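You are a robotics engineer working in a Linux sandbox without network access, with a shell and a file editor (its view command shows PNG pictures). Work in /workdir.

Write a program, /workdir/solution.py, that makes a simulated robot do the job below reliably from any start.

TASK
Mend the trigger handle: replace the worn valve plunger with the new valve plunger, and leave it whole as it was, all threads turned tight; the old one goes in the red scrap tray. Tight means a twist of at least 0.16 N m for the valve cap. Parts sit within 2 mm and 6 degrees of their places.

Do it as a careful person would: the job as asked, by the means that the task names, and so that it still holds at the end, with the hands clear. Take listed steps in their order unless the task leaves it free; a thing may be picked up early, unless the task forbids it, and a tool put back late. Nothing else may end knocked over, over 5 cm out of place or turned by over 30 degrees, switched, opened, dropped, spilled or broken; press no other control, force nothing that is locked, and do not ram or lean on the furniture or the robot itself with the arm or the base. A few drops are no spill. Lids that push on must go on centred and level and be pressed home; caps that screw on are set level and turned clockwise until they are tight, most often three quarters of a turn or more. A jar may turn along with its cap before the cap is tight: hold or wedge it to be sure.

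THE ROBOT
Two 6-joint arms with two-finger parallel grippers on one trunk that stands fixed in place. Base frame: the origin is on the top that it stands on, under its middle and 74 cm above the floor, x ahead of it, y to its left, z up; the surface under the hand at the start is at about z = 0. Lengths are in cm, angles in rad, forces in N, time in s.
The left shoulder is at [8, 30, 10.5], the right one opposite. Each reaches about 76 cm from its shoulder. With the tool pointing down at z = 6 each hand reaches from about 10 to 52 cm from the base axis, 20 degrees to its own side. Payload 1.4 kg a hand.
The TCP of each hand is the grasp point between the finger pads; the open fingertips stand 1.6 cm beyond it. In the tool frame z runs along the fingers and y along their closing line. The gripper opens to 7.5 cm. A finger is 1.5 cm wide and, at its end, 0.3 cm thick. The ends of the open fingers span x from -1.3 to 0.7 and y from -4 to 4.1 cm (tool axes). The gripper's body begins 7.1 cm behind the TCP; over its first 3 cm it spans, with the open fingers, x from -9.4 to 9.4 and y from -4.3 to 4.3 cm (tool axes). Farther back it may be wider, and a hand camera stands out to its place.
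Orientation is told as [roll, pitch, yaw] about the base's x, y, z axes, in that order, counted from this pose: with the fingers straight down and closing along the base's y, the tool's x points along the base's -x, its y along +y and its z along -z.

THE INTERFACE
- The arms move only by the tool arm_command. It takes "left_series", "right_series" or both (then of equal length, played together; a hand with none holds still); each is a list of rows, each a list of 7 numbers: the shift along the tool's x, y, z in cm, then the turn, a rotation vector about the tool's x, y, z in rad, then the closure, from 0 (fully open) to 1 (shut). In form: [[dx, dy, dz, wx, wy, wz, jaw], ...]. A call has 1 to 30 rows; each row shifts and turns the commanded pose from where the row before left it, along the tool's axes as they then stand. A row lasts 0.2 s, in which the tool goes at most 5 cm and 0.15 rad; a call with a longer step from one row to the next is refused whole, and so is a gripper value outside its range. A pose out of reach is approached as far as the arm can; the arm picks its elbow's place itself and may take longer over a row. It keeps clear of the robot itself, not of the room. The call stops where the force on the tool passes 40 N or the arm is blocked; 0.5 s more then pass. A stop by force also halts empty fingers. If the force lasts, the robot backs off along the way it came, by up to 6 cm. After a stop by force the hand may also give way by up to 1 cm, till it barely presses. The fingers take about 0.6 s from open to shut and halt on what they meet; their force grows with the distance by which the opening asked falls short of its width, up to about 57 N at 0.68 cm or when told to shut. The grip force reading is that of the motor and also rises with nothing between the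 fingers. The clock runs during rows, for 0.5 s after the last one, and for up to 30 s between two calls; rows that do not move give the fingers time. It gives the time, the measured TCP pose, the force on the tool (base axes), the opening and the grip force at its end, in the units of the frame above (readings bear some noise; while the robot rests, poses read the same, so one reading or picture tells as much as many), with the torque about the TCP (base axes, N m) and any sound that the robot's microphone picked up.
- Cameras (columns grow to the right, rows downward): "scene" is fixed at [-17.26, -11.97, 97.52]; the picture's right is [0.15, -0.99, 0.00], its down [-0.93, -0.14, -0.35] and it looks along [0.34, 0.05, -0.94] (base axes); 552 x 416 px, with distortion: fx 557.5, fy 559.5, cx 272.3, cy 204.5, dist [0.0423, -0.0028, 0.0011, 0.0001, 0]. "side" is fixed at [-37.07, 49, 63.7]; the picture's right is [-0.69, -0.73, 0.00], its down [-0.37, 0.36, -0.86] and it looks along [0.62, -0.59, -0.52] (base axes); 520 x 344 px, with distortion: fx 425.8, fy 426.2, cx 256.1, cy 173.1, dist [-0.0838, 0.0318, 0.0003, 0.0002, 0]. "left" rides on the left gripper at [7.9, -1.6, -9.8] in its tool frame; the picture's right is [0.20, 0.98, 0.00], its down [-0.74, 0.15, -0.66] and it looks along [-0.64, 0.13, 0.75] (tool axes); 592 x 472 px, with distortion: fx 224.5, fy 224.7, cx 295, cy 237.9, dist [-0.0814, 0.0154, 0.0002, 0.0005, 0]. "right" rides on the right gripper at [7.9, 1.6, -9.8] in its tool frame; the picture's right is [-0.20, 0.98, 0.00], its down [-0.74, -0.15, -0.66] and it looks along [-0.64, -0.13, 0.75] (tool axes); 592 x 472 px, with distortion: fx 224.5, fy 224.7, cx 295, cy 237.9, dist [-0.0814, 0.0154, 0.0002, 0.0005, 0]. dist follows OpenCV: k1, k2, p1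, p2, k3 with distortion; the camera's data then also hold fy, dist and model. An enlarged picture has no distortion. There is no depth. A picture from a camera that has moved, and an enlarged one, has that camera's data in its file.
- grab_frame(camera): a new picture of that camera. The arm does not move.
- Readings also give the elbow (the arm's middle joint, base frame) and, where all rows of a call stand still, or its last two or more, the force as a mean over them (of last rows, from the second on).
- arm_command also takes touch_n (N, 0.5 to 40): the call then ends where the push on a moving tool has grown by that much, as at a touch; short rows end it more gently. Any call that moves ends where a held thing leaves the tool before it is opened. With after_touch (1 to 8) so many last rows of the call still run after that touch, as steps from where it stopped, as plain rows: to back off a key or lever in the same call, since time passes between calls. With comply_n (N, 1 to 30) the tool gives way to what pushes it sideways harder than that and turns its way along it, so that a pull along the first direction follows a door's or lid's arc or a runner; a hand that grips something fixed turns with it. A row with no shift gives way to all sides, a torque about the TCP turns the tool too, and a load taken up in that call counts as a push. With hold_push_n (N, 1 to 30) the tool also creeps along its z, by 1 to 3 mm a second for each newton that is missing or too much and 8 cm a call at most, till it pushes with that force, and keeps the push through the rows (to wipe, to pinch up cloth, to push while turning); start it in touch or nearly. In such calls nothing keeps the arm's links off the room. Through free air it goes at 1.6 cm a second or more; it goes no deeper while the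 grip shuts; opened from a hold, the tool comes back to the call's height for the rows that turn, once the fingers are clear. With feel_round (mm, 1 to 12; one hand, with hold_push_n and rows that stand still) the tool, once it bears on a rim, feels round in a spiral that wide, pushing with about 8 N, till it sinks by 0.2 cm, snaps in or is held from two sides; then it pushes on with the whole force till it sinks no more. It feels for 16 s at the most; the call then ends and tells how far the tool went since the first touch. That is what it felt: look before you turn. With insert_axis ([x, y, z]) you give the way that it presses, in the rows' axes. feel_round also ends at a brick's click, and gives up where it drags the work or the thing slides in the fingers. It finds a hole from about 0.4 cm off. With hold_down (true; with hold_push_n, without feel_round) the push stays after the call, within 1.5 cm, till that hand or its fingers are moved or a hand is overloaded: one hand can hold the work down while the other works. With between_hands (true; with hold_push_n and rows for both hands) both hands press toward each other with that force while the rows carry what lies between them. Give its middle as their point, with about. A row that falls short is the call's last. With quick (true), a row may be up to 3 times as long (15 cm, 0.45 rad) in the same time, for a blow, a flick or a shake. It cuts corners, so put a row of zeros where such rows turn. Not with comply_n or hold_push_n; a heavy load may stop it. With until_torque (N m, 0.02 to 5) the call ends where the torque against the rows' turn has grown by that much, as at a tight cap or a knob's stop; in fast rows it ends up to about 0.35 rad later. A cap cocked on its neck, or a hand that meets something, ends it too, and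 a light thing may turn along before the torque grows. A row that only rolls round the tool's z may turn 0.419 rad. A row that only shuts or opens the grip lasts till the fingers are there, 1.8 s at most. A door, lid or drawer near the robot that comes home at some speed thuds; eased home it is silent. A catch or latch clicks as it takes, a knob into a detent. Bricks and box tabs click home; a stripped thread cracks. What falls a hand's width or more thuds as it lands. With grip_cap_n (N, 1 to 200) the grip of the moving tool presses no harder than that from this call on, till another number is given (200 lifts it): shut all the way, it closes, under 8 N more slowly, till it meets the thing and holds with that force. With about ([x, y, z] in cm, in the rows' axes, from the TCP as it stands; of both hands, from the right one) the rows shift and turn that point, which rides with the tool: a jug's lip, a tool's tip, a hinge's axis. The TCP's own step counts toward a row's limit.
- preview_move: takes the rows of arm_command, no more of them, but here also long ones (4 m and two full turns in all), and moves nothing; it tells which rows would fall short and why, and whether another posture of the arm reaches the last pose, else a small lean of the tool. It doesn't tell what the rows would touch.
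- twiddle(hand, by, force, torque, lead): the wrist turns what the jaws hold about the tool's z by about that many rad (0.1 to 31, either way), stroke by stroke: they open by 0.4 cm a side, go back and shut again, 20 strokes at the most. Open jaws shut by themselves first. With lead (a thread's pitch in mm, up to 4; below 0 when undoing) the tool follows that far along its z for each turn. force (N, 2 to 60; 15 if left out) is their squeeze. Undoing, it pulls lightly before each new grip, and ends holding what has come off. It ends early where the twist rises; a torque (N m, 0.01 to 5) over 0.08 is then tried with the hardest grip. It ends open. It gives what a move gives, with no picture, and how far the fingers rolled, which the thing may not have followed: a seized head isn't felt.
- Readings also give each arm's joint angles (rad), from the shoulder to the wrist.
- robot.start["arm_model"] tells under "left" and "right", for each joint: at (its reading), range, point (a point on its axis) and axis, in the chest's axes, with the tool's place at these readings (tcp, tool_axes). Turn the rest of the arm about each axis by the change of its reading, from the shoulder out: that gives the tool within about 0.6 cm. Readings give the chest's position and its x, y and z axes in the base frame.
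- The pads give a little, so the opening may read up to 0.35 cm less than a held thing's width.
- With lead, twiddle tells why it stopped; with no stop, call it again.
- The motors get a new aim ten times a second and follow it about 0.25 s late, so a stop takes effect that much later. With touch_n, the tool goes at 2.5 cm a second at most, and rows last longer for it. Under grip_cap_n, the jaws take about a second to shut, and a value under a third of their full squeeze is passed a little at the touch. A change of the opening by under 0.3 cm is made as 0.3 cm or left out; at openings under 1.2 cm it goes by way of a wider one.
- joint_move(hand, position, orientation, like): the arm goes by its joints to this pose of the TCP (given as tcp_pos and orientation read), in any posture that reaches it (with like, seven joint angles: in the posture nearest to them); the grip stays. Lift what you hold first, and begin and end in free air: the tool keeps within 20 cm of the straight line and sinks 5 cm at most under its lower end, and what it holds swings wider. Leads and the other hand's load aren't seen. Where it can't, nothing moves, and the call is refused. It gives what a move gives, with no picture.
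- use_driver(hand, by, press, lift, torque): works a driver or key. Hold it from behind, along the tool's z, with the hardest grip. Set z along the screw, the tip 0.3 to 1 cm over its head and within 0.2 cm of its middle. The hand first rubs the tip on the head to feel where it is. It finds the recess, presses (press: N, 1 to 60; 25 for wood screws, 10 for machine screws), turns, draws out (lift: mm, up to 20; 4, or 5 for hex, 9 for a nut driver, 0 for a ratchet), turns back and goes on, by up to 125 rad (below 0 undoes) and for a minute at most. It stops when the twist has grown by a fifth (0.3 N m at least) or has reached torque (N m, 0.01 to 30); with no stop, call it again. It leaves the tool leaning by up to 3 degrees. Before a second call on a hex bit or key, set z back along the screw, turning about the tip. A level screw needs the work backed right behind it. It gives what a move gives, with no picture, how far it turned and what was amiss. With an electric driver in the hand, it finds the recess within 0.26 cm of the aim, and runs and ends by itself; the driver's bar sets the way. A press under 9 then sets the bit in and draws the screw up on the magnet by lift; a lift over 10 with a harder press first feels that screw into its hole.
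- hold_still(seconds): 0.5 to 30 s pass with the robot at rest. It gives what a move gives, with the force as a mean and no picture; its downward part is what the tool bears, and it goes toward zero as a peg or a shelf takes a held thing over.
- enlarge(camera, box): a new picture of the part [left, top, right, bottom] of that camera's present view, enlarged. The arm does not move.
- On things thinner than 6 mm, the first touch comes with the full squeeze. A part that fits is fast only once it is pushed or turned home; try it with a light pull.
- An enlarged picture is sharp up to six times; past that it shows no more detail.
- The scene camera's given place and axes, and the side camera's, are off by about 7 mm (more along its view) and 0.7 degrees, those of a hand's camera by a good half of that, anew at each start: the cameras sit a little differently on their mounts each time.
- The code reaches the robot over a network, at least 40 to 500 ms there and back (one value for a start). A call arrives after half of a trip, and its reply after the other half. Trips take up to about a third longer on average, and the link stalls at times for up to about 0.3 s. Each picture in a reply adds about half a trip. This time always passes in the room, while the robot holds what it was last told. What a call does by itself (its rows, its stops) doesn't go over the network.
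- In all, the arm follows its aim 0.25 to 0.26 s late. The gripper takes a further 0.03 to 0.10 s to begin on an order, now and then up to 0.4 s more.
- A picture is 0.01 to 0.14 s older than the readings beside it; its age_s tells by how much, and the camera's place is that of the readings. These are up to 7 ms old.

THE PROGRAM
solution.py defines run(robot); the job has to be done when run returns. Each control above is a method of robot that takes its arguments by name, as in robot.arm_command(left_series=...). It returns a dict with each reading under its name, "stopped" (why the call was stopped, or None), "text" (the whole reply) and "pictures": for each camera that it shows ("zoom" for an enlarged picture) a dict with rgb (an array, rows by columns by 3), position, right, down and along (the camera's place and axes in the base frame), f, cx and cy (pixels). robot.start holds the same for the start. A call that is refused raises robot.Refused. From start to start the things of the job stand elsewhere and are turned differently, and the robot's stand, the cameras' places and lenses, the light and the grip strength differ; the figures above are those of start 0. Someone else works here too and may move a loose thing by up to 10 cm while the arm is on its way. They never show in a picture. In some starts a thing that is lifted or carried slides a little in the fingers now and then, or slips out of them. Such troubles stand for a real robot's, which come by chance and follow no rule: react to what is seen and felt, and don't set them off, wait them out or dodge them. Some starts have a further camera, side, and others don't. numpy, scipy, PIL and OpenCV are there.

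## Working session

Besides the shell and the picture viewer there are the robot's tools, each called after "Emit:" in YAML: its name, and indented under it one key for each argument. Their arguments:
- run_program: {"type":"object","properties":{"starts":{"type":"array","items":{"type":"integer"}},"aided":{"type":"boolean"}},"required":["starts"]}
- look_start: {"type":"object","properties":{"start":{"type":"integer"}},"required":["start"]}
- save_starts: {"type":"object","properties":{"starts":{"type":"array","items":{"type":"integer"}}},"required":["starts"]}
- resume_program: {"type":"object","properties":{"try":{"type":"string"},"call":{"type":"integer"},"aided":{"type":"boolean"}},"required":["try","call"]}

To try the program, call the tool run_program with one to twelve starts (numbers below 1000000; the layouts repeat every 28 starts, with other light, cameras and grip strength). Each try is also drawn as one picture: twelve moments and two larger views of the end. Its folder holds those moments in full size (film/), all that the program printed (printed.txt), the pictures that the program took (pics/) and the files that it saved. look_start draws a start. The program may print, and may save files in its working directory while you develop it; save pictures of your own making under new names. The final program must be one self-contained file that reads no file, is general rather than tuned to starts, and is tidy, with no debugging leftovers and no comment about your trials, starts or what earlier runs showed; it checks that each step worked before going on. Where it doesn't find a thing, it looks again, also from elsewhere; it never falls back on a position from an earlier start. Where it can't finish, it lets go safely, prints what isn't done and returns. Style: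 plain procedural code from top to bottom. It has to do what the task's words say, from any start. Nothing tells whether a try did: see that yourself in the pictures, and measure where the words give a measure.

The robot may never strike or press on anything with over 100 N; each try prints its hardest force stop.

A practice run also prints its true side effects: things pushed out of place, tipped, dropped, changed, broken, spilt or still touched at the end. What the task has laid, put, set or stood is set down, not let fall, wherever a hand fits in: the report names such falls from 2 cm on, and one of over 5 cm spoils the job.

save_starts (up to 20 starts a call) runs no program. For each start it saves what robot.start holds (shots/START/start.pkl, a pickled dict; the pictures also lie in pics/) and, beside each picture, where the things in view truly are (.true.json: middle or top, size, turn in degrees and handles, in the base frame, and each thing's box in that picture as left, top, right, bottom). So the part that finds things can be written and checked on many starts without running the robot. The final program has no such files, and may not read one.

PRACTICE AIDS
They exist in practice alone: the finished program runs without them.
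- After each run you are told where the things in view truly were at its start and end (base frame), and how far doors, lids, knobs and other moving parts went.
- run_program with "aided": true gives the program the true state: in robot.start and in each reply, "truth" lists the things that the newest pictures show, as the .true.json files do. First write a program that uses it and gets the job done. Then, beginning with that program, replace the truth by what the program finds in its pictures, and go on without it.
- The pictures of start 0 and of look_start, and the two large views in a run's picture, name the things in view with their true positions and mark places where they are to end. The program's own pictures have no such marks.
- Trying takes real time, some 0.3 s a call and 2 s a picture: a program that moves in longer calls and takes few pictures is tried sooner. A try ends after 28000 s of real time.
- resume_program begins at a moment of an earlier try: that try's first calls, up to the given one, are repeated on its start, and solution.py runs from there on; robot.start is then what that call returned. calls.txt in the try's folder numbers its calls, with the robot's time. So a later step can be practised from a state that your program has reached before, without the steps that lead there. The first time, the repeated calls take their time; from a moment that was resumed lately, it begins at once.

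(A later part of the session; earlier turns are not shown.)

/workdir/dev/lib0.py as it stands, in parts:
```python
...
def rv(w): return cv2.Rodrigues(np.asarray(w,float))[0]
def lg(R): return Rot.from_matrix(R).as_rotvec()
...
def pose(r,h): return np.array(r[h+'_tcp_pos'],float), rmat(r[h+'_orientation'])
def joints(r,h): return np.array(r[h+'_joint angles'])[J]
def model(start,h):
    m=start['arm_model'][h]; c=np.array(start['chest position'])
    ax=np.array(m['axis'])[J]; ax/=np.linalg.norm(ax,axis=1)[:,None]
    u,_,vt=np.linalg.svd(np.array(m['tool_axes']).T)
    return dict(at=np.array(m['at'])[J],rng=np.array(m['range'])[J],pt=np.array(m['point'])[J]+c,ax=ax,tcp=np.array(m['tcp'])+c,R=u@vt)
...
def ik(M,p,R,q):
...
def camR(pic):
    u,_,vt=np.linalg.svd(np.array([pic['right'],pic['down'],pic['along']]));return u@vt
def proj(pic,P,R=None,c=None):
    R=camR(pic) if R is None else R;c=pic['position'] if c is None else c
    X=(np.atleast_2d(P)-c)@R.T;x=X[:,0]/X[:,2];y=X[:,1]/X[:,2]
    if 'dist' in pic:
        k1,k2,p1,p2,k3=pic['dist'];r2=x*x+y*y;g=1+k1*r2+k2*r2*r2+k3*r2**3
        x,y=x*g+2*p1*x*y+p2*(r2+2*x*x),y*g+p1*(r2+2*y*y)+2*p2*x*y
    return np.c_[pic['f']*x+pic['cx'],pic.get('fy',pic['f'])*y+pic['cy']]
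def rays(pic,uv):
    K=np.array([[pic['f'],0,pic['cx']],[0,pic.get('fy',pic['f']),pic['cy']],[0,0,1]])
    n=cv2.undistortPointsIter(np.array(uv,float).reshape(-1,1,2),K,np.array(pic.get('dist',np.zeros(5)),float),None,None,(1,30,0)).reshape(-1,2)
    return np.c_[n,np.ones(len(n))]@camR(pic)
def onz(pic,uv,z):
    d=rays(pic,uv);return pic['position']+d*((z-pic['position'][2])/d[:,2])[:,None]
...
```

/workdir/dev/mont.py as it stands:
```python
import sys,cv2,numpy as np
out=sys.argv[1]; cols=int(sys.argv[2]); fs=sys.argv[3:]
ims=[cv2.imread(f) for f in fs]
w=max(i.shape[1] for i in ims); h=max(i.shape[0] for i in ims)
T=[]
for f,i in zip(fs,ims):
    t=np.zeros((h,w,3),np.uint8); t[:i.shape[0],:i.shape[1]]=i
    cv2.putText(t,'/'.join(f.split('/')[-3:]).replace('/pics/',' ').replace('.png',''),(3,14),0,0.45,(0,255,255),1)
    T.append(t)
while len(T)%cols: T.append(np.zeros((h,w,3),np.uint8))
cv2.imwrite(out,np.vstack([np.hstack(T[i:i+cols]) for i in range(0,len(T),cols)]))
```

Emit:
run_program:
  starts: [13,0,22]
  aided: true

```text
start 13: the program ran to its end; ended at 106 s after 106 calls; force stops 0; side effects: none; picture: runs/005_start13/film.png
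truly, at the start (base frame, cm): new valve plunger middle [45.1, -22.8, 2.3], turned -139.0 degrees; valve cap middle [39.2, -24.4, 7.6], turned 135.0 degrees; red scrap tray top [60.5, -31.2, 0.4], turned 98.0 degrees; red scrap tray middle [60.5, -31.2, 1.5], turned 98.0 degrees; leaflet middle [24.3, -55.1, 13.3], turned 140.0 degrees; spares board middle [24.4, -6.0, 0.8], turned 135.0 degrees
truly, at the end (base frame, cm): new valve plunger middle [45.1, -22.8, 2.3], turned -139.0 degrees; valve cap middle [39.2, -24.4, 7.6], turned 135.0 degrees; red scrap tray top [60.5, -31.2, 0.4], turned 98.0 degrees; spares board middle [24.4, -6.0, 0.8], turned 135.0 degrees; red scrap tray middle [60.5, -31.2, 1.5], turned 98.0 degrees; leaflet middle [24.3, -55.1, 13.3], turned 140.0 degrees
.332 2.62 ] F [9.9, 0.9, 4.0] gap 7.5 
go [ 39.2 -24.4  13.5] err [-0.04  0.37 -0.37] [0.213 1.421 2.677] F [7.9, 1.1, 3.4] gap 7.5 
go [ 39.2 -24.4  13.5] err [-0.09 -0.03  0.19] [ 0.433 -0.606 -2.656] F [-9.0, -1.4, -4.1] gap 7.5 
go [ 39.2 -24.4  13.5] err [-0.23  0.05  0.19] [ 0.495 -0.623 -2.713] F [-9.3, -1.8, -4.7] gap 7.5 
go [ 41.172 -24.067  13.5  ] err [ 0.088 -0.023  0.06 ] [ 0.49  -1.256 -1.108] F [-8.7, -1.4, -4.1] gap 7.5 
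go [ 39.2 -24.4  13.5] err [-0.13 -0.07 -0.72] [-0.079  2.308 -1.002] F [9.6, 1.0, 2.5] gap 7.5 
go [ 38.867 -22.428  13.5  ] err [-0.107 -0.112 -0.52 ] [ 0.057  1.597 -1.021] F [4.3, 1.5, 0.5] gap 7.5 
go [ 39.2 -24.4  13.5] err [ 0.01  0.15 -0.52] [ 0.061  1.403 -0.599] F [6.9, 1.6, 2.6] gap 7.5 
go [ 39.533 -26.372  13.5  ] err [-0.043  0.172 -0.55 ] [ 0.141  1.397 -0.408] F [2.6, 0.2, -0.1] gap 7.5 
go [ 39.2 -24.4  13.5] err [ 0.07 -0.22 -0.53] [ 0.076  1.346 -1.114] F [4.9, 1.9, 1.2] gap 7.5 
go [ 39.2 -24.4  12.5] err [ 0.06 -0.16 -0.24] [ 0.057  1.46  -1.   ] F [6.3, 1.2, 2.6] gap 7.5 
go [ 39.2 -24.4  13.5] err [-0.4  -0.15  0.07] [ 0.19   2.004 -0.731] F [6.6, -0.7, 4.1] gap 7.5 
go [ 39.2 -24.4  17. ] err [ 0.3  -0.03 -0.63] [ 0.636 -0.42  -0.708] F [-2.9, -1.5, -4.0] gap 7.5 
go [ 39.2 -24.4  13.5] err [-1.12 -0.14 -0.27] [ 0.027  3.835 -0.463] F [5.7, -1.0, 2.5] gap 7.5 
go [ 41.172 -24.067  20.   ] err [0.498 0.157 0.25 ] [ 0.971 -2.047 -0.316] F [-6.7, -1.9, -5.4] gap 7.5 
go [ 39.2 -24.4  13.5] err [-0.17  0.01 -0.15] [ 0.263 -0.537 -0.48 ] F [-9.6, -2.3, -4.9] gap 7.5 
go [ 34.27  -25.233  14.   ] err [-0.01  -0.017  0.04 ] [ 0.021  0.932 -0.482] F [4.7, 0.6, 4.1] gap 7.5 
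go [ 29.34  -26.066  14.   ] err [ 0.02  -0.054  0.15 ] [ 0.077  0.593 -0.482] F [4.5, 1.1, 4.0] gap 7.5 
go [ 24.41  -26.899  14.   ] err [ 0.65  -0.021  0.2  ] [ 0.301 -0.763 -0.365] F [4.3, -1.6, 3.2] gap 7.5 
go [ 27.674 -16.206  14.   ] err [-0.614 -0.324 -0.13 ] [0.103 0.911 2.285] F [-3.9, -3.7, -4.2] gap 7.5 
go [ 37.534 -14.54   13.5  ] err [-0.424  0.27   0.29 ] [ 0.687 -0.608  2.229] F [-9.3, -1.5, -5.0] gap 7.5 
go [ 45.755 -15.179  15.   ] err [-1.305 -0.331  0.02 ] [-1.584  1.39   0.864] F [-9.1, -1.5, -4.5] gap 7.5 
go [ 45.116 -23.4    14.   ] err [-0.056  0.56   0.47 ] [ 1.129 -1.039 -0.965] F [-5.4, -0.6, -1.4] gap 7.5 
go [ 39.2 -24.4  13.5] err [ 0.89  0.45 -0.61] [ 0.556 -0.198 -0.193] F [9.2, 2.7, 2.9] gap 7.5 
go [ 37.201 -12.568  15.   ] err [-0.151 -0.132 -0.58 ] [-0.149  2.141 -0.621] F [7.9, 4.2, 2.9] gap 7.5

start 0: the program ran to its end; ended at 64 s after 82 calls; force stops 0; side effects: none; picture: runs/005_start0/film.png
truly, at the start (base frame, cm): new valve plunger middle [22.5, -24.8, 2.3], turned 138.0 degrees; valve cap middle [14.5, -20.0, 7.6], turned -90.0 degrees; red scrap tray top [17.3, 8.9, 0.4], turned -115.0 degrees; leaflet middle [40.9, -11.7, 13.3], turned -81.0 degrees; spares board middle [12.0, -43.5, 0.8], turned -90.0 degrees; red scrap tray middle [17.3, 8.9, 1.5], turned -115.0 degrees
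truly, at the end (base frame, cm): new valve plunger middle [22.5, -24.8, 2.3], turned 138.0 degrees; valve cap middle [14.5, -20.0, 7.6], turned -90.0 degrees; red scrap tray top [17.3, 8.9, 0.4], turned -115.0 degrees; leaflet middle [40.9, -11.7, 13.3], turned -81.0 degrees; spares board middle [12.0, -43.5, 0.8], turned -90.0 degrees; red scrap tray middle [17.3, 8.9, 1.5], turned -115.0 degrees
7.49 
go [ 14.5 -20.   13.5] err [0.54 0.52 0.05] [ 1.017 -0.483  0.386] F [2.8, 2.6, 2.4] gap 7.49 
go [ 14.5 -20.   13.5] err [0.18 0.65 0.05] [ 1.148 -0.379 -2.196] F [3.4, 1.4, 3.5] gap 7.49 
go [ 14.5 -20.   13.5] err [0.19 0.6  0.06] [ 1.047 -0.121 -2.255] F [3.3, 2.5, 2.0] gap 7.49 
go [ 14.5 -20.   13.5] err [0.14 0.48 0.16] [ 1.417 -0.136 -2.375] F [3.8, 0.0, 2.2] gap 7.49 
go [ 14.5 -20.   13.5] err [-0.42 -0.49 -0.39] [-1.334  1.131  2.32 ] F [-3.8, -0.9, -3.5] gap 7.49 
go [ 14.5 -20.   13.5] err [-0.51 -0.58 -0.31] [-1.125  1.145  2.092] F [-3.5, -2.5, -3.5] gap 7.49 
go [ 14.5 -20.   13.5] err [-0.55 -0.46 -0.29] [-0.971  1.166  2.041] F [-3.8, -1.6, -2.7] gap 7.49 
go [ 14.5 -20.   13.5] err [-0.38 -0.26 -0.26] [-0.825  1.273  2.106] F [-1.0, 1.1, -1.9] gap 7.49 
go [ 14.5 -20.   13.5] err [0.16 0.23 0.16] [ 0.479 -0.344  2.161] F [2.5, 3.5, 3.4] gap 7.49 
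go [ 14.5 -20.   13.5] err [0.39 0.35 0.21] [ 0.799 -1.054  2.279] F [1.1, 3.6, 2.8] gap 7.49 
go [ 14.5 -20.   13.5] err [-0.59 -0.33 -0.28] [-0.775  1.334 -2.302] F [-0.7, -3.7, -3.1] gap 7.49 
go [ 14.5 -20.   13.5] err [-0.47 -0.43 -0.32] [-0.796  1.089 -2.427] F [0.2, -2.3, -3.0] gap 7.49 
go [ 15.795 -18.476  13.5  ] err [-0.505 -0.664 -0.31 ] [-0.811  1.078 -0.823] F [0.0, -3.8, -3.1] gap 7.49 
go [ 14.5 -20.   13.5] err [0.33 0.51 0.17] [ 1.185 -0.644 -0.816] F [1.9, 1.5, 3.0] gap 7.49 
go [ 12.976 -18.705  13.5  ] err [0.284 0.455 0.13 ] [ 1.231 -0.306 -1.401] F [2.6, 1.3, 1.7] gap 7.49 
go [ 14.5 -20.   13.5] err [0.11 0.52 0.09] [ 0.973 -0.446  0.386] F [-1.0, 2.2, 2.5] gap 7.49 
go [ 16.024 -21.295  13.5  ] err [-0.024  0.235  0.03 ] [ 0.778 -0.536  0.914] F [-1.5, -0.6, -0.4] gap 7.49 
go [ 14.5 -20.   13.5] err [0.27 0.35 0.07] [ 0.882 -0.38  -0.645] F [2.0, 0.0, 1.9] gap 7.49 
go [ 14.5 -20.   12.5] err [-0.14 -0.12  0.26] [-0.335  0.665 -0.649] F [1.6, 1.0, 3.2] gap 7.49 
go [ 14.5 -20.   13.5] err [-0.14 -0.25  0.34] [-0.748  0.272 -0.588] F [-1.5, 1.0, 3.6] gap 7.49 
go [ 14.5 -20.   17. ] err [ 0.31  0.29 -0.43] [ 0.558 -0.846 -0.363] F [-1.2, -1.6, -3.7] gap 7.49 
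go [ 14.5 -20.   13.5] err [-0.47 -0.73  0.1 ] [-1.705  0.827 -0.44 ] F [-2.3, 1.7, 2.3] gap 7.49 
go [ 15.795 -18.476  20.   ] err [ 0.565  0.216 -0.33 ] [ 0.655 -1.176 -0.166] F [0.3, -2.2, -3.7] gap 7.49 
go [ 14.5 -20.   13.5] err [0.24 0.4  0.26] [ 1.711 -0.552  0.05 ] F [3.1, -1.5, 1.8] gap 7.49 
go [ 21.891 -23.657  16.   ] err [-0.681 -0.273 -0.49 ] [-0.854  1.631  1.185] F [-2.9, 0.4, -4.4] gap 7.49

start 22: the program ran to its end; ended at 84 s after 82 calls; force stops 0; side effects: none; picture: runs/005_start22/film.png
truly, at the start (base frame, cm): new valve plunger middle [22.1, 18.3, 2.3], turned 93.0 degrees; valve cap middle [14.5, 20.0, 7.6], turned -90.0 degrees; red scrap tray top [10.9, 48.0, 0.4], turned -99.0 degrees; leaflet middle [40.4, 25.1, 13.3], turned -90.0 degrees; plain trigger housing middle [46.9, -30.9, 2.3], turned -91.0 degrees; returns bench stock tray middle [50.0, -31.0, 2.3], turned -89.0 degrees; plain trigger housing middle [53.1, -30.8, 2.3], turned -86.0 degrees; red scrap tray middle [10.9, 48.0, 1.5], turned -99.0 degrees; spares board middle [12.0, -3.5, 0.8], turned -90.0 degrees
truly, at the end (base frame, cm): new valve plunger middle [22.1, 18.3, 2.3], turned 93.0 degrees; valve cap middle [14.5, 20.0, 7.6], turned -90.0 degrees; red scrap tray top [10.9, 48.0, 0.4], turned -99.0 degrees; plain trigger housing middle [46.9, -30.9, 2.3], turned -91.0 degrees; returns bench stock tray middle [50.0, -31.0, 2.3], turned -89.0 degrees; plain trigger housing middle [53.1, -30.8, 2.3], turned -86.0 degrees; leaflet middle [40.4, 25.1, 13.3], turned -90.0 degrees; red scrap tray middle [10.9, 48.0, 1.5], turned -99.0 degrees; spares board middle [12.0, -3.5, 0.8], turned -90.0 degrees
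0.32] [-0.662  0.869  1.002] F [3.3, -0.2, 4.6] gap 7.49 
go [14.5 20.  13.5] err [ 0.42 -0.63  0.16] [-1.107 -0.551 -0.931] F [1.6, -2.3, 2.8] gap 7.49 
go [14.5 20.  13.5] err [ 0.35 -0.33  0.15] [-0.779 -0.55  -2.078] F [1.8, -3.0, 2.6] gap 7.49 
go [14.5 20.  13.5] err [ 0.37 -0.25  0.16] [-0.718 -0.776 -2.022] F [2.2, -2.1, 2.5] gap 7.49 
go [14.5 20.  13.5] err [ 0.29 -0.23  0.21] [-0.566 -0.888 -2.364] F [1.5, -2.1, 3.2] gap 7.49 
go [14.5 20.  13.5] err [-0.51  0.32 -0.33] [0.797 1.224 2.271] F [-2.0, 3.5, -3.5] gap 7.49 
go [14.5 20.  13.5] err [-0.51  0.44 -0.29] [0.639 0.927 2.335] F [-1.1, 3.4, -3.8] gap 7.49 
go [14.5 20.  13.5] err [-0.51  0.46 -0.21] [0.799 1.087 2.169] F [-1.9, 3.7, -4.2] gap 7.49 
go [14.5 20.  13.5] err [-0.27  0.15 -0.17] [0.687 0.86  2.113] F [1.3, 1.1, -0.8] gap 7.49 
go [14.5 20.  13.5] err [ 0.11 -0.44  0.15] [-1.046 -0.122  2.455] F [2.1, -1.5, 2.9] gap 7.49 
go [14.5 20.  13.5] err [ 0.03 -0.38  0.17] [-1.014  0.111  2.399] F [2.7, -2.7, 2.8] gap 7.49 
go [14.5 20.  13.5] err [-0.3   0.5  -0.25] [ 0.991  1.073 -2.237] F [-2.7, 2.9, -3.7] gap 7.49 
go [14.5 20.  13.5] err [-0.44  0.33 -0.29] [ 0.746  0.986 -1.67 ] F [-1.7, -0.2, -2.0] gap 7.49 
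go [15.795 18.475 13.5  ] err [-0.615  0.535 -0.33 ] [ 1.086  1.203 -1.04 ] F [-2.9, 1.5, -2.8] gap 7.49 
go [14.5 20.  13.5] err [ 0.33 -0.46  0.16] [-0.902 -0.529 -0.93 ] F [1.1, -1.5, 3.1] gap 7.49 
go [16.025 21.295 13.5  ] err [ 0.215 -0.165  0.06 ] [-0.501 -0.399 -0.307] F [0.3, -1.4, 1.6] gap 7.49 
go [14.5 20.  13.5] err [ 0.4  -0.14  0.09] [-0.709 -0.229  0.388] F [2.4, 0.2, 2.0] gap 7.49 
go [12.975 18.705 13.5  ] err [ 0.055 -0.175  0.1  ] [-0.961 -0.185 -0.408] F [0.5, 1.3, 0.4] gap 7.49 
go [14.5 20.  13.5] err [ 0.05 -0.39  0.07] [-0.594 -0.272 -0.929] F [-0.3, -1.3, 0.2] gap 7.49 
go [14.5 20.  12.5] err [-0.11 -0.16  0.31] [ 0.072  0.36  -0.641] F [0.0, -3.0, 4.1] gap 7.49 
go [14.5 20.  13.5] err [-0.24  0.05  0.39] [-0.267  0.583 -0.48 ] F [1.0, -0.2, 2.5] gap 7.49 
go [14.5 20.  17. ] err [ 0.12 -0.28 -0.35] [-1.114 -0.279 -0.52 ] F [-0.9, 1.9, -4.2] gap 7.49 
go [14.5 20.  13.5] err [-0.54  0.46  0.17] [ 1.12   1.428 -0.678] F [1.8, 2.3, 2.4] gap 7.49 
go [15.795 18.475 20.   ] err [ 0.285 -0.445 -0.3  ] [-0.915 -0.426 -0.641] F [0.8, 1.9, -4.7] gap 7.49 
go [14.5 20.  13.5] err [ 0.32 -0.11  0.36] [-0.67  -1.246  0.052] F [-0.2, -2.4, 2.6] gap 7.49 
go [21.893 23.654 16.   ] err [-0.693  0.346 -0.44 ] [ 1.437  1.46  -0.056] F [-3.1, -0.3, -3.0] gap 7.49
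```

```bash
cd /workdir; cat > dev/t2.py <<'E'
exec(open('dev/lib0.py').read())
import sys
for run,s,h in (('005_start13',13,'right'),('005_start0',0,'right')):
    d=pickle.load(open(f'shots/{s}/start.pkl','rb'));M=model(d,h)
    L=pickle.load(open(f'runs/{run}/log.pkl','rb'));qp=None
    for e in L:
        if e['cam']!=h: continue
        q=joints(e['r'],h);qc,_=ik(M,*e['cmd'],q);qm,_=ik(M,*pose(e['r'],h),q)
        print(str(e['tag']).ljust(26),'cmd-meas mrad',np.round((qc-qm)*1000).astype(int),' moved',np.round((qm-(qm if qp is None else qp))*1000).astype(int));qp=qm
E
python3 dev/t2.py; python3 dev/mont.py dev/m.png 3 $(ls runs/005_start13/pics/*zoom.png | head -4) $(ls runs/005_start13/pics/*right.png | sed -n '2p;5p;11p;27p;31p')
```

```text
(0, 0, 13.5, 0, 0)         cmd-meas mrad [  4  13 -17  11   7 -14]  moved [0 0 0 0 0 0]
(0, 0, 13.5, 0.5, 0)       cmd-meas mrad [  8  -5  10   5   7 -14]  moved [  52   -3    3   -3    0 -444]
(0, 0, 13.5, 1, 0)         cmd-meas mrad [  9 -30  26 -16   8 -14]  moved [  45  -33   64   -1   -1 -454]
(0, 0, 13.5, 1.5, 0)       cmd-meas mrad [  9 -22  14 -14   8 -13]  moved [  26  -89  119  -29    0 -475]
(0, 0, 13.5, 1, 0)         cmd-meas mrad [ -8  21 -21  10   8  15]  moved [-10  38 -72   2   0 447]
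(0, 0, 13.5, 0.5, 0)       cmd-meas mrad [ -8  24 -28  16   6  11]  moved [-46  54 -73  17   1 458]
(0, 0, 13.5, 0, 0)         cmd-meas mrad [ -8  18 -19  11   5  14]  moved [-56  27 -38  14   1 441]
(0, 0, 13.5, -0.5, 0)      cmd-meas mrad [-3 -2  9  6  6 23]  moved [-61  -1   1  -4  -1 435]
(0, 0, 13.5, -1, 0)        cmd-meas mrad [ -7 -28  18 -14   4  16]  moved [-43 -32  72  -2   2 460]
(0, 0, 13.5, -1.5, 0)      cmd-meas mrad [ -8 -28  19 -15   6  17]  moved [-25 -80 105 -25  -1 473]
(0, 0, 13.5, -0.7, 0)      cmd-meas mrad [  7  19 -17   5   6 -17]  moved [  37   72 -124   20    0 -714]
(0, 0, 13.5, 0, 0)         cmd-meas mrad [  5  22 -21  11   5 -18]  moved [  79   37  -53   11    1 -623]
(2, 0, 13.5, 0, 0)         cmd-meas mrad [  5  20 -24  15   5 -14]  moved [  -1   94 -134   41    0   -4]
(0, 0, 13.5, 0, 0)         cmd-meas mrad [  6 -23   7 -10   5 -12]  moved [  0 -49 106 -19   0  -2]
(0, 2, 13.5, 0, 0)         cmd-meas mrad [  6 -20   3 -10   7 -10]  moved [59 -1  1  1 -2 -2]
(0, 0, 13.5, 0, 0)         cmd-meas mrad [  1 -23   9  -9   5 -11]  moved [-54   1  -2  -2   2   2]
(0, -2, 13.5, 0, 0)        cmd-meas mrad [ -1 -21   4  -7   5  -8]  moved [-58   0   1  -1   0  -4]
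(0, 0, 13.5, 0, 0)         cmd-meas mrad [  9 -23   8  -8   5  -8]  moved [49 -1 -1  0  0  0]
(0, 0, 12.5, 0, 0)         cmd-meas mrad [  9 -26  24 -19   5  -9]  moved [  0  -1  31 -31   0   0]
(0, 0, 13.5, 0, 0.2)       cmd-meas mrad [  7 -17  16 -16   8  -7]  moved [   2 -205  214 -213   -3   -2]
(0, 0, 17, 0, 0.2)         cmd-meas mrad [  7   2 -28  14   8  -6]  moved [   0    1 -121  115    0   -1]
(0, 0, 13.5, 0, 0.4)       cmd-meas mrad [  4 -18  19 -21   9  -6]  moved [   3 -188  356 -360   -2    0]
(2, 0, 20, 0, 0.4)         cmd-meas mrad [  3  13 -15  12   9  -7]  moved [   1   86 -357  242    1    1]
(0, 0, 13.5, 0, 0)         cmd-meas mrad [  3  18 -23  15   3  -8]  moved [  0 266 -91 225   6   1]
(-5, 0, 14, 0, 0)          cmd-meas mrad [  4 -12  11  -9   3  -5]  moved [  -1 -176  221  -25    0   -3]
(-10, 0, 14, 0, 0)         cmd-meas mrad [  6  -8   8 -10   3  -2]  moved [  -2 -196  221  -25    0   -2]
(-15, 0, 14, 0, 0)         cmd-meas mrad [  9 -12  18   4   3   1]  moved [  -3 -186  168   -2    0   -4]
(-10, 10, 14, -0.7, 0)     cmd-meas mrad [ -1   9 -17  -4   8   8]  moved [ 313  211 -188   -2   -5  596]
(0, 10, 13.5, -1.2, 0)     cmd-meas mrad [-10  18 -13   4   7  10]  moved [-117  298 -363   44    1  484]
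(8, 8, 15, -1.2, 0.3)      cmd-meas mrad [ -8  21 -18 -18 -18  10]  moved [ -94    7  -45 -237   -6   11]
(6, 0, 14, 0, 0.2)         cmd-meas mrad [ -5  21 -13  10  12 -10]  moved [  -88    97  -146   114     1 -1079]
(0, 0, 13.5, 0, 0)         cmd-meas mrad [ -4 -34  25   7   9  -7]  moved [ -1  -4  84 140   3  -3]
(0, 0, 13.5, 0, 0)         cmd-meas mrad [  4 -10  11  18   5   2]  moved [0 0 0 0 0 0]
(0, 0, 13.5, 0.5, 0)       cmd-meas mrad [  4  -8   9  19   6 -17]  moved [ 124  -18   11    5   -1 -358]
(0, 0, 13.5, 1, 0)         cmd-meas mrad [  8 -12  12  16   7 -10]  moved [ 107  -42   25   23   -2 -395]
(0, 0, 13.5, 1.5, 0)       cmd-meas mrad [  9  -4  11  17   7 -11]  moved [  80  -79   38   33    0 -419]
(0, 0, 13.5, 1, 0)         cmd-meas mrad [-12   5 -23  -9   7  11]  moved [-60  63  -4  -8   1 397]
(0, 0, 13.5, 0.5, 0)       cmd-meas mrad [ -9   9 -21 -14   7  13]  moved [-114   42  -29  -15    0  387]
(0, 0, 13.5, 0, 0)         cmd-meas mrad [-12   3 -18 -12   5   9]  moved [-120   21  -12   -8    2  381]
(0, 0, 13.5, -0.5, 0)      cmd-meas mrad [ -7  -7 -11  -8   4  12]  moved [-129   -6    2    2    1  373]
(0, 0, 13.5, -1, 0)        cmd-meas mrad [-9 -8 10  6  4 10]  moved [-109  -45    6    5    0  391]
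(0, 0, 13.5, -1.5, 0)      cmd-meas mrad [-5 -6 12 17  4 15]  moved [-85 -74  36  23   0 414]
(0, 0, 13.5, -0.7, 0)      cmd-meas mrad [  7   7 -19 -13   4 -16]  moved [ 133   90  -25  -17    0 -624]
(0, 0, 13.5, 0, 0)         cmd-meas mrad [ 12   4 -19  -8   5 -11]  moved [ 165   35  -19  -17   -1 -535]
(2, 0, 13.5, 0, 0)         cmd-meas mrad [  9  11 -23  -7   5  -5]  moved [  4  70 -46 -28   0  -5]
(0, 0, 13.5, 0, 0)         cmd-meas mrad [  4  -2  10  13   5 -11]  moved [  5 -64  18   6   0   5]
(0, 2, 13.5, 0, 0)         cmd-meas mrad [  9  -2  10  13   7 -11]  moved [146   6  -4  -2  -2   1]
(0, 0, 13.5, 0, 0)         cmd-meas mrad [-11  -2   7  12   5  -4]  moved [-131   -6    6    3    2   -7]
(0, -2, 13.5, 0, 0)        cmd-meas mrad [-9  7 -2  8  4  5]  moved [-153   -3    5    2    1   -9]
(0, 0, 13.5, 0, 0)         cmd-meas mrad [ 6 -2  7 12  5 -6]  moved [137   4  -5  -1  -1  11]
(0, 0, 12.5, 0, 0)         cmd-meas mrad [  4  -5  10 -12   5  -5]  moved [  2   0  39 -15   0   0]
(0, 0, 13.5, 0, 0.2)       cmd-meas mrad [ -1  -3  12 -15  -7 -11]  moved [   5 -189   40  -52   12    5]
(0, 0, 17, 0, 0.2)         cmd-meas mrad [  1   3 -20  18  -6  -4]  moved [  -2   30 -128   91   -1   -6]
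(0, 0, 13.5, 0, 0.4)       cmd-meas mrad [ -4   3   9 -14 -11  -8]  moved [   5 -235  221 -183    5    4]
(2, 0, 20, 0, 0.4)         cmd-meas mrad [ 11   6 -21  19  -4  12]  moved [ -15  168 -298  125   -7  -20]
(0, 0, 13.5, 0, 0)         cmd-meas mrad [ 3  7 10 10  9  5]  moved [  8 216 123  36 -13   7]
```

View /workdir/dev/m.png

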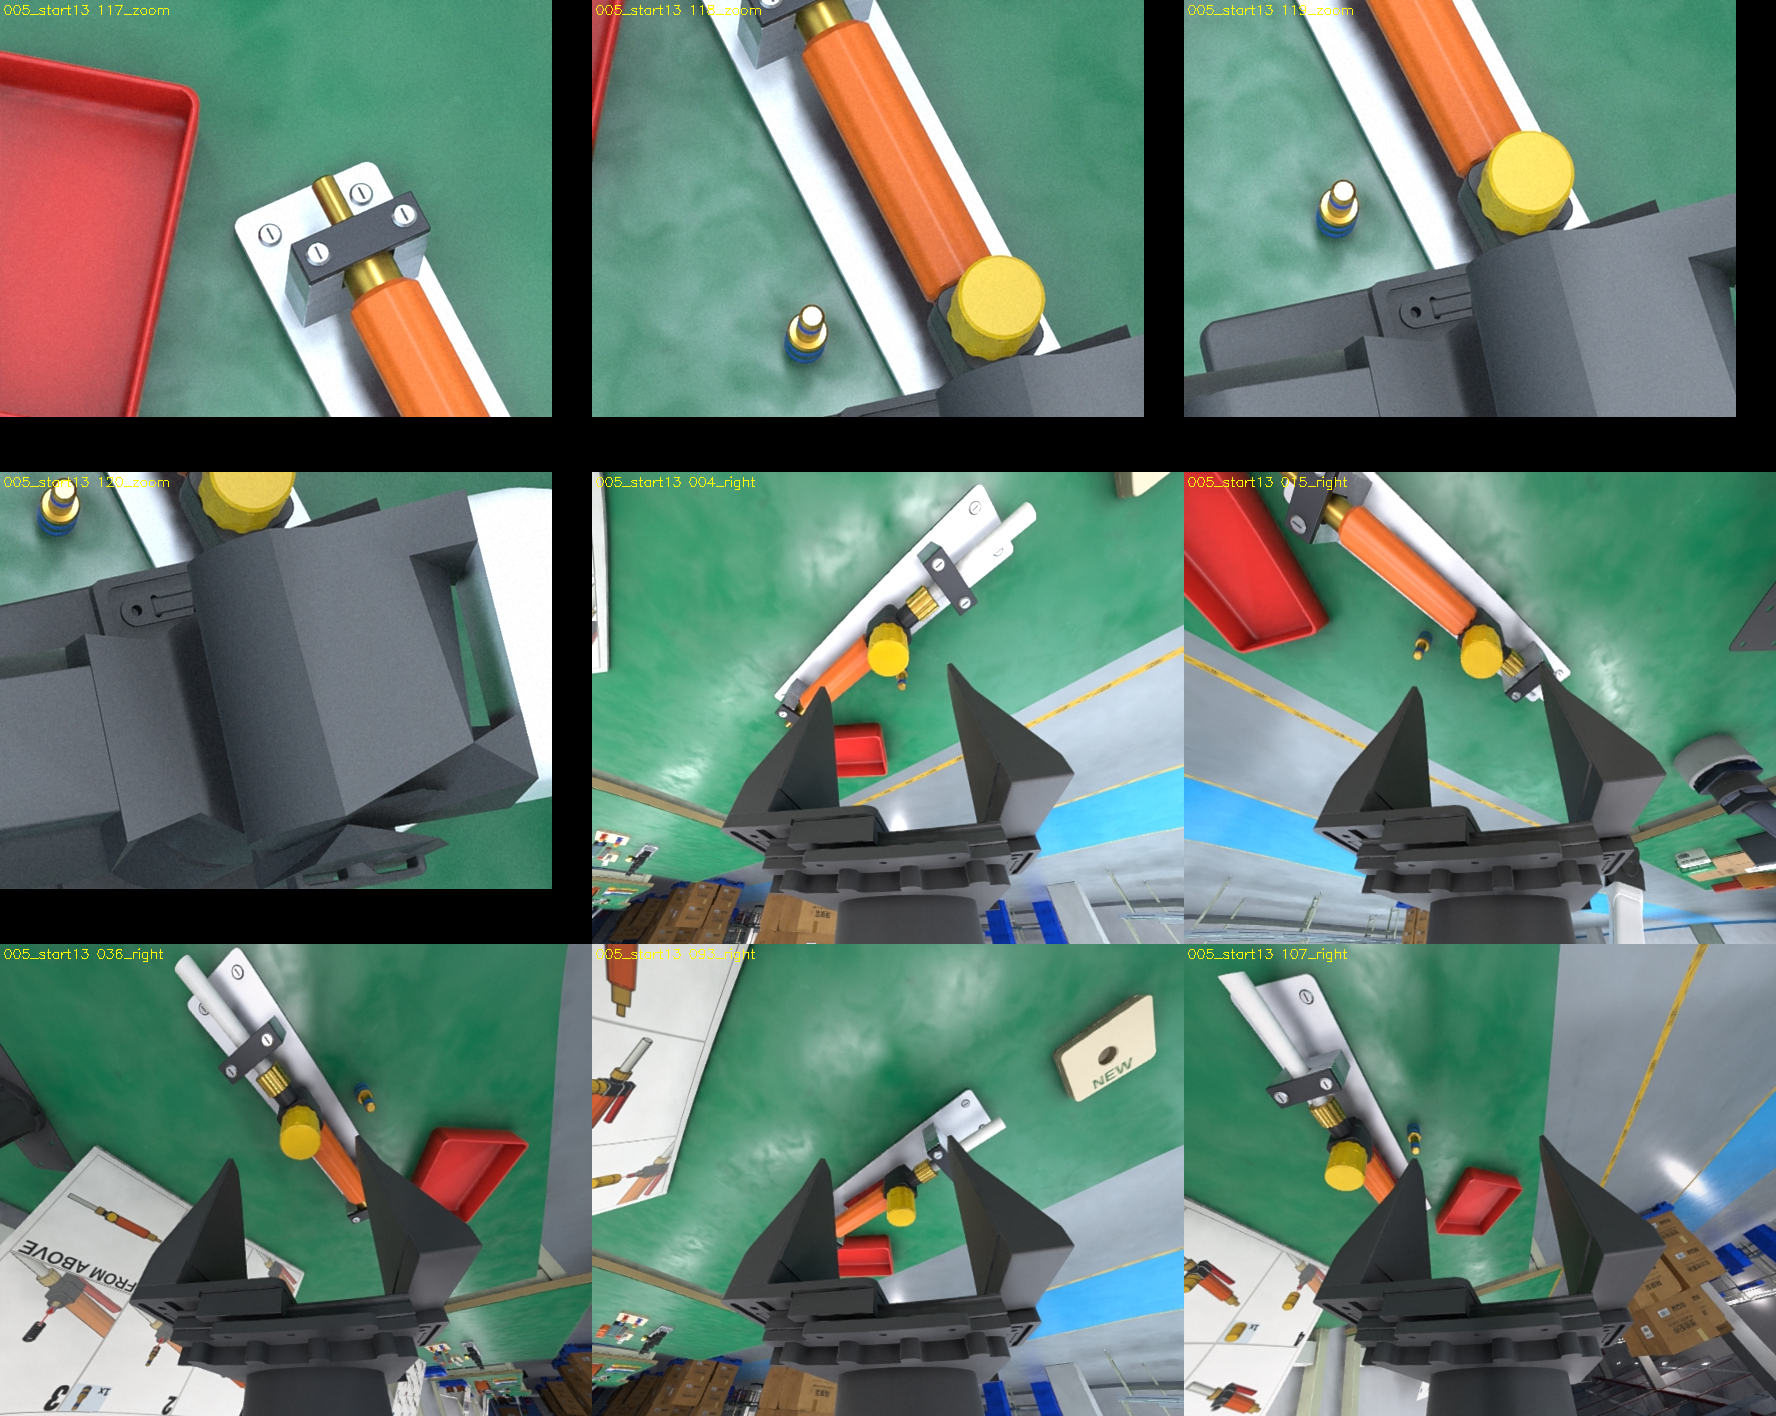

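```bash
cd /workdir; cat > dev/t3.py <<'E'
exec(open('dev/lib0.py').read())
import json
def ld(f):
    p=json.load(open(f+'.json'));p={k:(np.array(v) if isinstance(v,list) else v) for k,v in p.items()};p['rgb']=cv2.imread(f+'.png')[:,:,::-1];return p
def F(C,yaw):
    a=np.radians(yaw);return lambda P:(P-np.array([C[0],C[1],0]))@rv([0,0,a])
A=ld('runs/003_start6/pics/008_zoom');fa=F((14.5,10),-90)
A['position']=A['position']+np.array([14.5,10,9.2])-onz(A,[[867.5-552,1003-834]],9.2)[0]
pa=dict(s1=(621,1050),s2=(634,1107),s3=(964,968),s4=(980,1023),p1=(580,1086),p2=(593,1146),p3=(1031,974),p4=(1049,1033),tube=(1077,976),noz=(580,1098),o1=(662,1075),o2=(840,1037))
for k,u in pa.items():
    z={'s':6.,'p':.5}.get(k[0],4.3)
    print(k,fa(onz(A,[[u[0]-552,u[1]-834]],z)[0]),fa(onz(A,[[u[0]-552,u[1]-834]],z+1)[0]))
print('plate',fa(onz(A,[[1047-552,956-834],[1076-552,1046-834],[560-552,1073-834]],.4)))
print('clamp',fa(onz(A,[[946-552,959-834],[975-552,955-834],[996-552,1034-834],[967-552,1040-834]],6)))
E
python3 dev/t3.py
```

```text
s1 [-13.657   1.607   6.   ] [-13.6     1.281   7.   ]
s2 [-13.596  -1.761   6.   ] [-13.54   -2.052   7.   ]
s3 [6.067 1.748 6.   ] [5.919 1.421 7.   ]
s4 [ 6.092 -1.605  6.   ] [ 5.944 -1.898  7.   ]
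p1 [-16.71    1.822   0.5  ] [-16.627   1.512   1.5  ]
p2 [-16.648  -1.869   0.5  ] [-16.565  -2.143   1.5  ]
p3 [10.658  2.236  0.5  ] [10.473  1.922  1.5  ]
p4 [10.688 -1.555  0.5  ] [10.503 -1.832  1.5  ]
tube [12.482  0.298  4.3  ] [12.271 -0.009  5.3  ]
noz [-16.521  -0.041   4.3  ] [-16.436  -0.345   5.3  ]
o1 [-11.801   0.178   4.3  ] [-11.764  -0.128   5.3  ]
o2 [-1.568 -0.028  4.3  ] [-1.636 -0.332  5.3  ]
plate [[ 11.915   3.139   0.4  ]
 [ 12.027  -2.672   0.4  ]
 [-17.707   2.904   0.4  ]]
clamp [[ 5.219  2.511  6.   ]
 [ 6.873  2.354  6.   ]
 [ 6.789 -2.436  6.   ]
 [ 5.131 -2.39   6.   ]]
```

```bash
cd /workdir; cat > dev/fx.py <<'E'
exec(open('/workdir/dev/lib0.py').read())
from scipy.optimize import least_squares
G=dict(px0=-17.8,px1=11.9,pw=2.9,pz=0.4,ca=-13.6,cb=6.05,cl=0.82,cw=2.42,cz=6.0,sy=1.68,sz=6.1,sr=0.42,orad=1.4,oz=4.3,trad=0.55,ps0=-16.7,ps1=10.7,psy=1.87,psz=0.55,psr=0.45,kr=1.5,kz=9.15)
KEY=np.array([[1,-.6,1],[-.6,-.6,-.6],[.6,.6,.6],[1.2,-1,-.4],[.8,.3,-1.1]],float)
def seg(a,b,out,n,k):
    a,b=np.array(a,float),np.array(b,float);t=(np.arange(n)[:,None]+.5)/n
    return np.c_[a+t*(b-a),np.tile((b-a)/np.linalg.norm(b-a),(n,1)),np.tile(out,(n,1)),np.full(n,k)]
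def circ(c,r,n,k,a0=0,a1=2*np.pi):
    a=a0+(a1-a0)*(np.arange(n)+.5)/n;o=np.c_[np.cos(a),np.sin(a),0*a]
    return np.c_[np.array(c)+r*o,-np.sin(a),np.cos(a),0*a,o,np.full(n,k)]
def edges(g,eye,cap=True):
    E=[]
    for s in (-1,1):
        E.append(seg([g['px0']+1,s*g['pw'],g['pz']],[g['px1']-1,s*g['pw'],g['pz']],[0,s,0],60,0))
        x=g['px1'] if s>0 else g['px0']
        E.append(seg([x,-2,g['pz']],[x,2,g['pz']],[s,0,0],14,0))
        for c in (g['ca'],g['cb']):
            E.append(seg([c+s*g['cl'],-2.2,g['cz']],[c+s*g['cl'],2.2,g['cz']],[s,0,0],18,1))
            E.append(seg([c-.6,s*g['cw'],g['cz']],[c+.6,s*g['cw'],g['cz']],[0,s,0],7,1))
            E.append(circ([c,s*g['sy'],g['sz']],g['sr'],14,2))
        for r,x0,x1,n,k in ((g['orad'],-11,-2.2,24,3),):
            d=np.hypot(eye[1],eye[2]-g['oz']);a=np.arctan2(eye[2]-g['oz'],eye[1])+s*np.arccos(r/d);o=np.array([0,np.cos(a),np.sin(a)])
            E.append(seg(np.array([x0,0,g['oz']])+r*o,np.array([x1,0,g['oz']])+r*o,o,n,k))
    if cap:
        a=np.arctan2(eye[1],eye[0]);E.append(circ([0,0,g['kz']],g['kr'],30,4,a+np.pi/2,a+1.5*np.pi))
    return np.vstack(E)
def visible(E,eye):
    d=eye-E[:,:3];d/=np.linalg.norm(d,axis=1)[:,None]
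    x,y,z=np.moveaxis(E[:,None,:3]+d[:,None]*np.arange(.3,16,.3)[None,:,None],2,0);k=E[:,9:10]
    ro=np.hypot(y,z-4.3)
    hit=((x>-12)&(x<-1.5)&(ro<1.6)&(k!=3))|((x>-16.7)&(x<12.6)&(ro<np.where((x>-14)&(x<4.8),1.15,.8))&(k!=3)&((k==0)|(z<5)))
    hit|=(np.abs(x)<1.9)&(np.abs(y)<1.9)&(z<6.1)&(z>1)|((np.hypot(x,y)<1.7)&(z<9.4)&(z>5)&(k!=4))
    hit|=((np.abs(x+13.6)<1.1)|(np.abs(x-6.05)<1.1))&(np.abs(y)<2.7)&(z<6.2)&(k!=1)&(k!=2)
    hit|=(x>-10)&(x<0)&(np.abs(y)<1)&(z>1)&(z<4)&(k==0)
    return ~hit.any(1)
def search(pic,img,E,R,c,w,mask=None):
    u=proj(pic,E[:,:3],R,c);t=proj(pic,E[:,:3]+.02*E[:,3:6],R,c)-u;o=proj(pic,E[:,:3]+.02*E[:,6:9],R,c)-u
    n=np.c_[-t[:,1],t[:,0]];n/=np.linalg.norm(n,axis=1)[:,None]+1e-9;n*=np.sign((n*o).sum(1))[:,None];t=np.c_[-n[:,1],n[:,0]]
    s=np.arange(-w-1.5,w+1.6,.5);H,W=img.shape[:2]
    prof=0
    for j in (-1,0,1):
        P=(u[:,None]+j*t[:,None]+n[:,None]*s[None,:,None]).astype(np.float32)
        prof=prof+(cv2.remap(img,P[...,0],P[...,1],cv2.INTER_LINEAR,borderMode=cv2.BORDER_REPLICATE)*KEY[E[:,9].astype(int)][:,None]).sum(2)/3
    gr=prof[:,:-4]-prof[:,4:];s=s[2:-2]
    sc=gr*np.exp(-.5*(s/w)**2);i=np.clip(sc.argmax(1),1,len(s)-2);a=np.arange(len(u))
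    g0,g1,g2=gr[a,i-1],gr[a,i],gr[a,i+1]
    off=s[i]+.25*(g2-g0)/np.maximum(2*g1-g0-g2,1e-3)
    ok=(g1>14)&(g1>=g0)&(g1>=g2)&(u[:,0]>3)&(u[:,0]<W-4)&(u[:,1]>3)&(u[:,1]<H-4)&((E[:,:3]-c)@R[2]>2)
    if mask is not None: ok&=~mask[np.clip(u[:,1],0,H-1).astype(int),np.clip(u[:,0],0,W-1).astype(int)]
    return u+n*off[:,None],n,ok
def step(R,c,x,ctr):
    D=rv(x[:3]);return R@D.T,ctr+D@(c-ctr)+x[3:6]
def fit(pic,g,R,c,ws,mask=None,cap=True):
    img=cv2.GaussianBlur(pic['rgb'].astype(np.float32),(0,0),.6)
    for w in ws:
        E=edges(g,c,cap);vis=visible(E,c);m,n,ok=search(pic,img,E,R,c,w,mask);ok&=vis
        K=np.eye(5)[E[ok,9].astype(int)]
        f=lambda x:np.r_[((proj(pic,E[ok,:3],*step(R,c,x,np.array([0,0,5.])))-m[ok])*n[ok]).sum(1)+K@x[6:],x[:3]*5,x[3:6]*.5,x[6:]*2]
        r=least_squares(f,np.zeros(11),loss='cauchy',f_scale=max(.3,w/6),max_nfev=15);R,c=step(R,c,r.x,np.array([0,0,5.]))
    res=r.fun[:ok.sum()]
    return R,c,dict(m=m,n=n,ok=ok,res=res,E=E,inl=(np.abs(res)<.6).sum(),bias=r.x[6:])
def draw(pic,R,c,info,S=2):
    im=cv2.resize(pic['rgb'][:,:,::-1],None,fx=S,fy=S,interpolation=cv2.INTER_CUBIC)
    u=proj(pic,info['E'][info['ok'],:3],R,c)
    for p,r in zip(u,info['res']): cv2.circle(im,tuple(np.round((p+.5)*S-.5).astype(int)),1,(255,0,255) if abs(r)<.6 else (0,0,255),-1)
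    return im
def fixframe(C,yaw): return rv([0,0,np.radians(yaw)]),np.array([C[0],C[1],0.])
def coarse(pic,g,R,c,mask=None,n=40):
    rng=np.random.default_rng(0);best=None
    im=pic['rgb'].astype(float);y=((im[...,0]>1.8*im[...,2])&(im[...,1]>1.5*im[...,2])&(im[...,0]>im[...,1])&(im[...,0]<1.5*im[...,1])).astype(np.uint8)
    y=cv2.morphologyEx(y,cv2.MORPH_OPEN,np.ones((7,7)));k,l,st,ce=cv2.connectedComponentsWithStats(y)
    u=proj(pic,[0,0,7.9],R,c)[0];i=1+np.argmin(np.linalg.norm(ce[1:]-u,axis=1)/np.sqrt(st[1:,4]))
    d=rays(pic,[ce[i]])[0]@camR(pic).T@R;d/=np.linalg.norm(d);c=np.array([0,0,7.9])-d*np.linalg.norm(c-[0,0,7.9])
    for j in range(n):
        R1,c1=step(R,c,np.r_[rng.normal(0,.04,3),0,0,0]*(j>0),np.array([0,0,7.9]))
        o=fit(pic,g,R1,c1,(12,8,5,3,2),mask)
        if best is None or o[2]['inl']>best[2]['inl']: best=o
        if best[2]['inl']>.6*best[2]['ok'].sum() and j>=2: break
    return best
RUNS=(('005_start13',13,'right',(39.2,-24.4),135),('005_start0',0,'right',(14.5,-20),-90),('005_start22',22,'left',(14.5,20),-90))
E
cat > dev/t4.py <<'E'
exec(open('/workdir/dev/fx.py').read())
D=[]
for run,s,h,C,yaw in RUNS:
    L=pickle.load(open(f'runs/{run}/log.pkl','rb'));Rf,tf=fixframe(C,yaw)
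    st=np.array([e['pic']['rgb'] for e in L if e['cam']==h]).astype(float)
    mask=cv2.dilate((np.percentile(st.max(3)-st.min(3),85,axis=0)<22).astype(np.uint8),np.ones((7,7)))>0;mask[:180]=0
    for e in L:
        if e['cam']!=h: continue
        pic=e['pic'];R=camR(pic)@Rf;c=(pic['position']-tf)@Rf
        R1,c1,info=coarse(pic,G,R,c,mask,8)
        D.append(dict(e=e,run=run,h=h,R=R1,c=c1,Rf=Rf,tf=tf,mask=mask,info=info))
        print(run,e['tag'],info['inl'],info['ok'].sum(),np.degrees(lg(Rf@R1.T@camR(pic))),Rf@c1+tf-pic['position'],flush=True)
pickle.dump(D,open('dev/D.pkl','wb'))
cv2.imwrite('dev/m.png',np.vstack([np.hstack([draw(D[i]['e']['pic'],D[i]['R'],D[i]['c'],D[i]['info'])[:620,200:1000] for i in r]) for r in ((0,9),(32,60))]))
E
time python3 dev/t4.py | awk 'NR%4==1'
```

```text
005_start13 (0, 0, 13.5, 0, 0) 113 136 [-1.246  1.107  5.148] [ 0.944 -0.556  0.073]
005_start13 (0, 0, 13.5, 1, 0) 131 157 [-0.778  0.078  5.642] [1.137 0.341 0.316]
005_start13 (0, 0, 13.5, -1, 0) 144 155 [-1.444 -1.015  5.732] [-0.925 -0.398 -0.24 ]
005_start13 (2, 0, 13.5, 0, 0) 128 147 [-1.107  0.649  5.13 ] [ 0.725 -0.545 -0.007]
005_start13 (0, -2, 13.5, 0, 0) 148 173 [0.131 2.874 5.799] [ 1.337 -0.741 -0.031]
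005_start13 (0, 0, 17, 0, 0.2) 149 173 [-2.44   1.601  4.753] [ 1.073 -0.429  0.192]
005_start13 (-5, 0, 14, 0, 0) 120 131 [-1.704  1.311  5.369] [ 1.045 -0.374  0.215]
005_start13 (0, 10, 13.5, -1.2, 0) 136 163 [0.406 0.561 5.501] [-0.206 -0.646  1.119]
005_start0 (0, 0, 13.5, 0, 0) 87 96 [-3.22   3.607  2.927] [ 2.237 -0.944 -0.25 ]
005_start0 (0, 0, 13.5, 1, 0) 115 124 [-2.705  0.562  2.823] [ 1.358 -0.55   0.304]
005_start0 (0, 0, 13.5, -1, 0) 139 146 [1.099 1.104 3.833] [ 0.037 -2.46   0.35 ]
005_start0 (2, 0, 13.5, 0, 0) 122 125 [-2.573  3.601  2.827] [ 1.999 -1.197 -0.106]
005_start0 (0, -2, 13.5, 0, 0) 79 100 [-1.881  4.867  3.393] [ 2.18  -1.159 -0.013]
005_start0 (0, 0, 17, 0, 0.2) 101 117 [-4.454  4.128  3.377] [ 2.37  -0.815 -0.211]
005_start22 (0, 0, 13.5, 0, 0) 77 95 [ 0.829 -1.257  1.581] [-0.053 -0.913 -0.266]
005_start22 (0, 0, 13.5, 1, 0) 134 147 [ 2.478 -1.629  0.911] [ 0.036 -0.508 -0.437]
005_start22 (0, 0, 13.5, -1, 0) 106 116 [-0.106 -1.391  0.377] [-0.484 -1.274 -0.845]
005_start22 (2, 0, 13.5, 0, 0) 89 107 [ 2.694 -2.244  1.01 ] [-0.46  -1.217 -0.009]
005_start22 (0, -2, 13.5, 0, 0) 108 127 [ 3.251 -2.791  1.096] [-0.634 -1.649  0.029]
005_start22 (0, 0, 17, 0, 0.2) 105 122 [-0.498 -2.689  0.305] [-0.258 -0.6   -0.683]
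real	0m23.784s
user	0m23.191s
sys	0m0.760s
```

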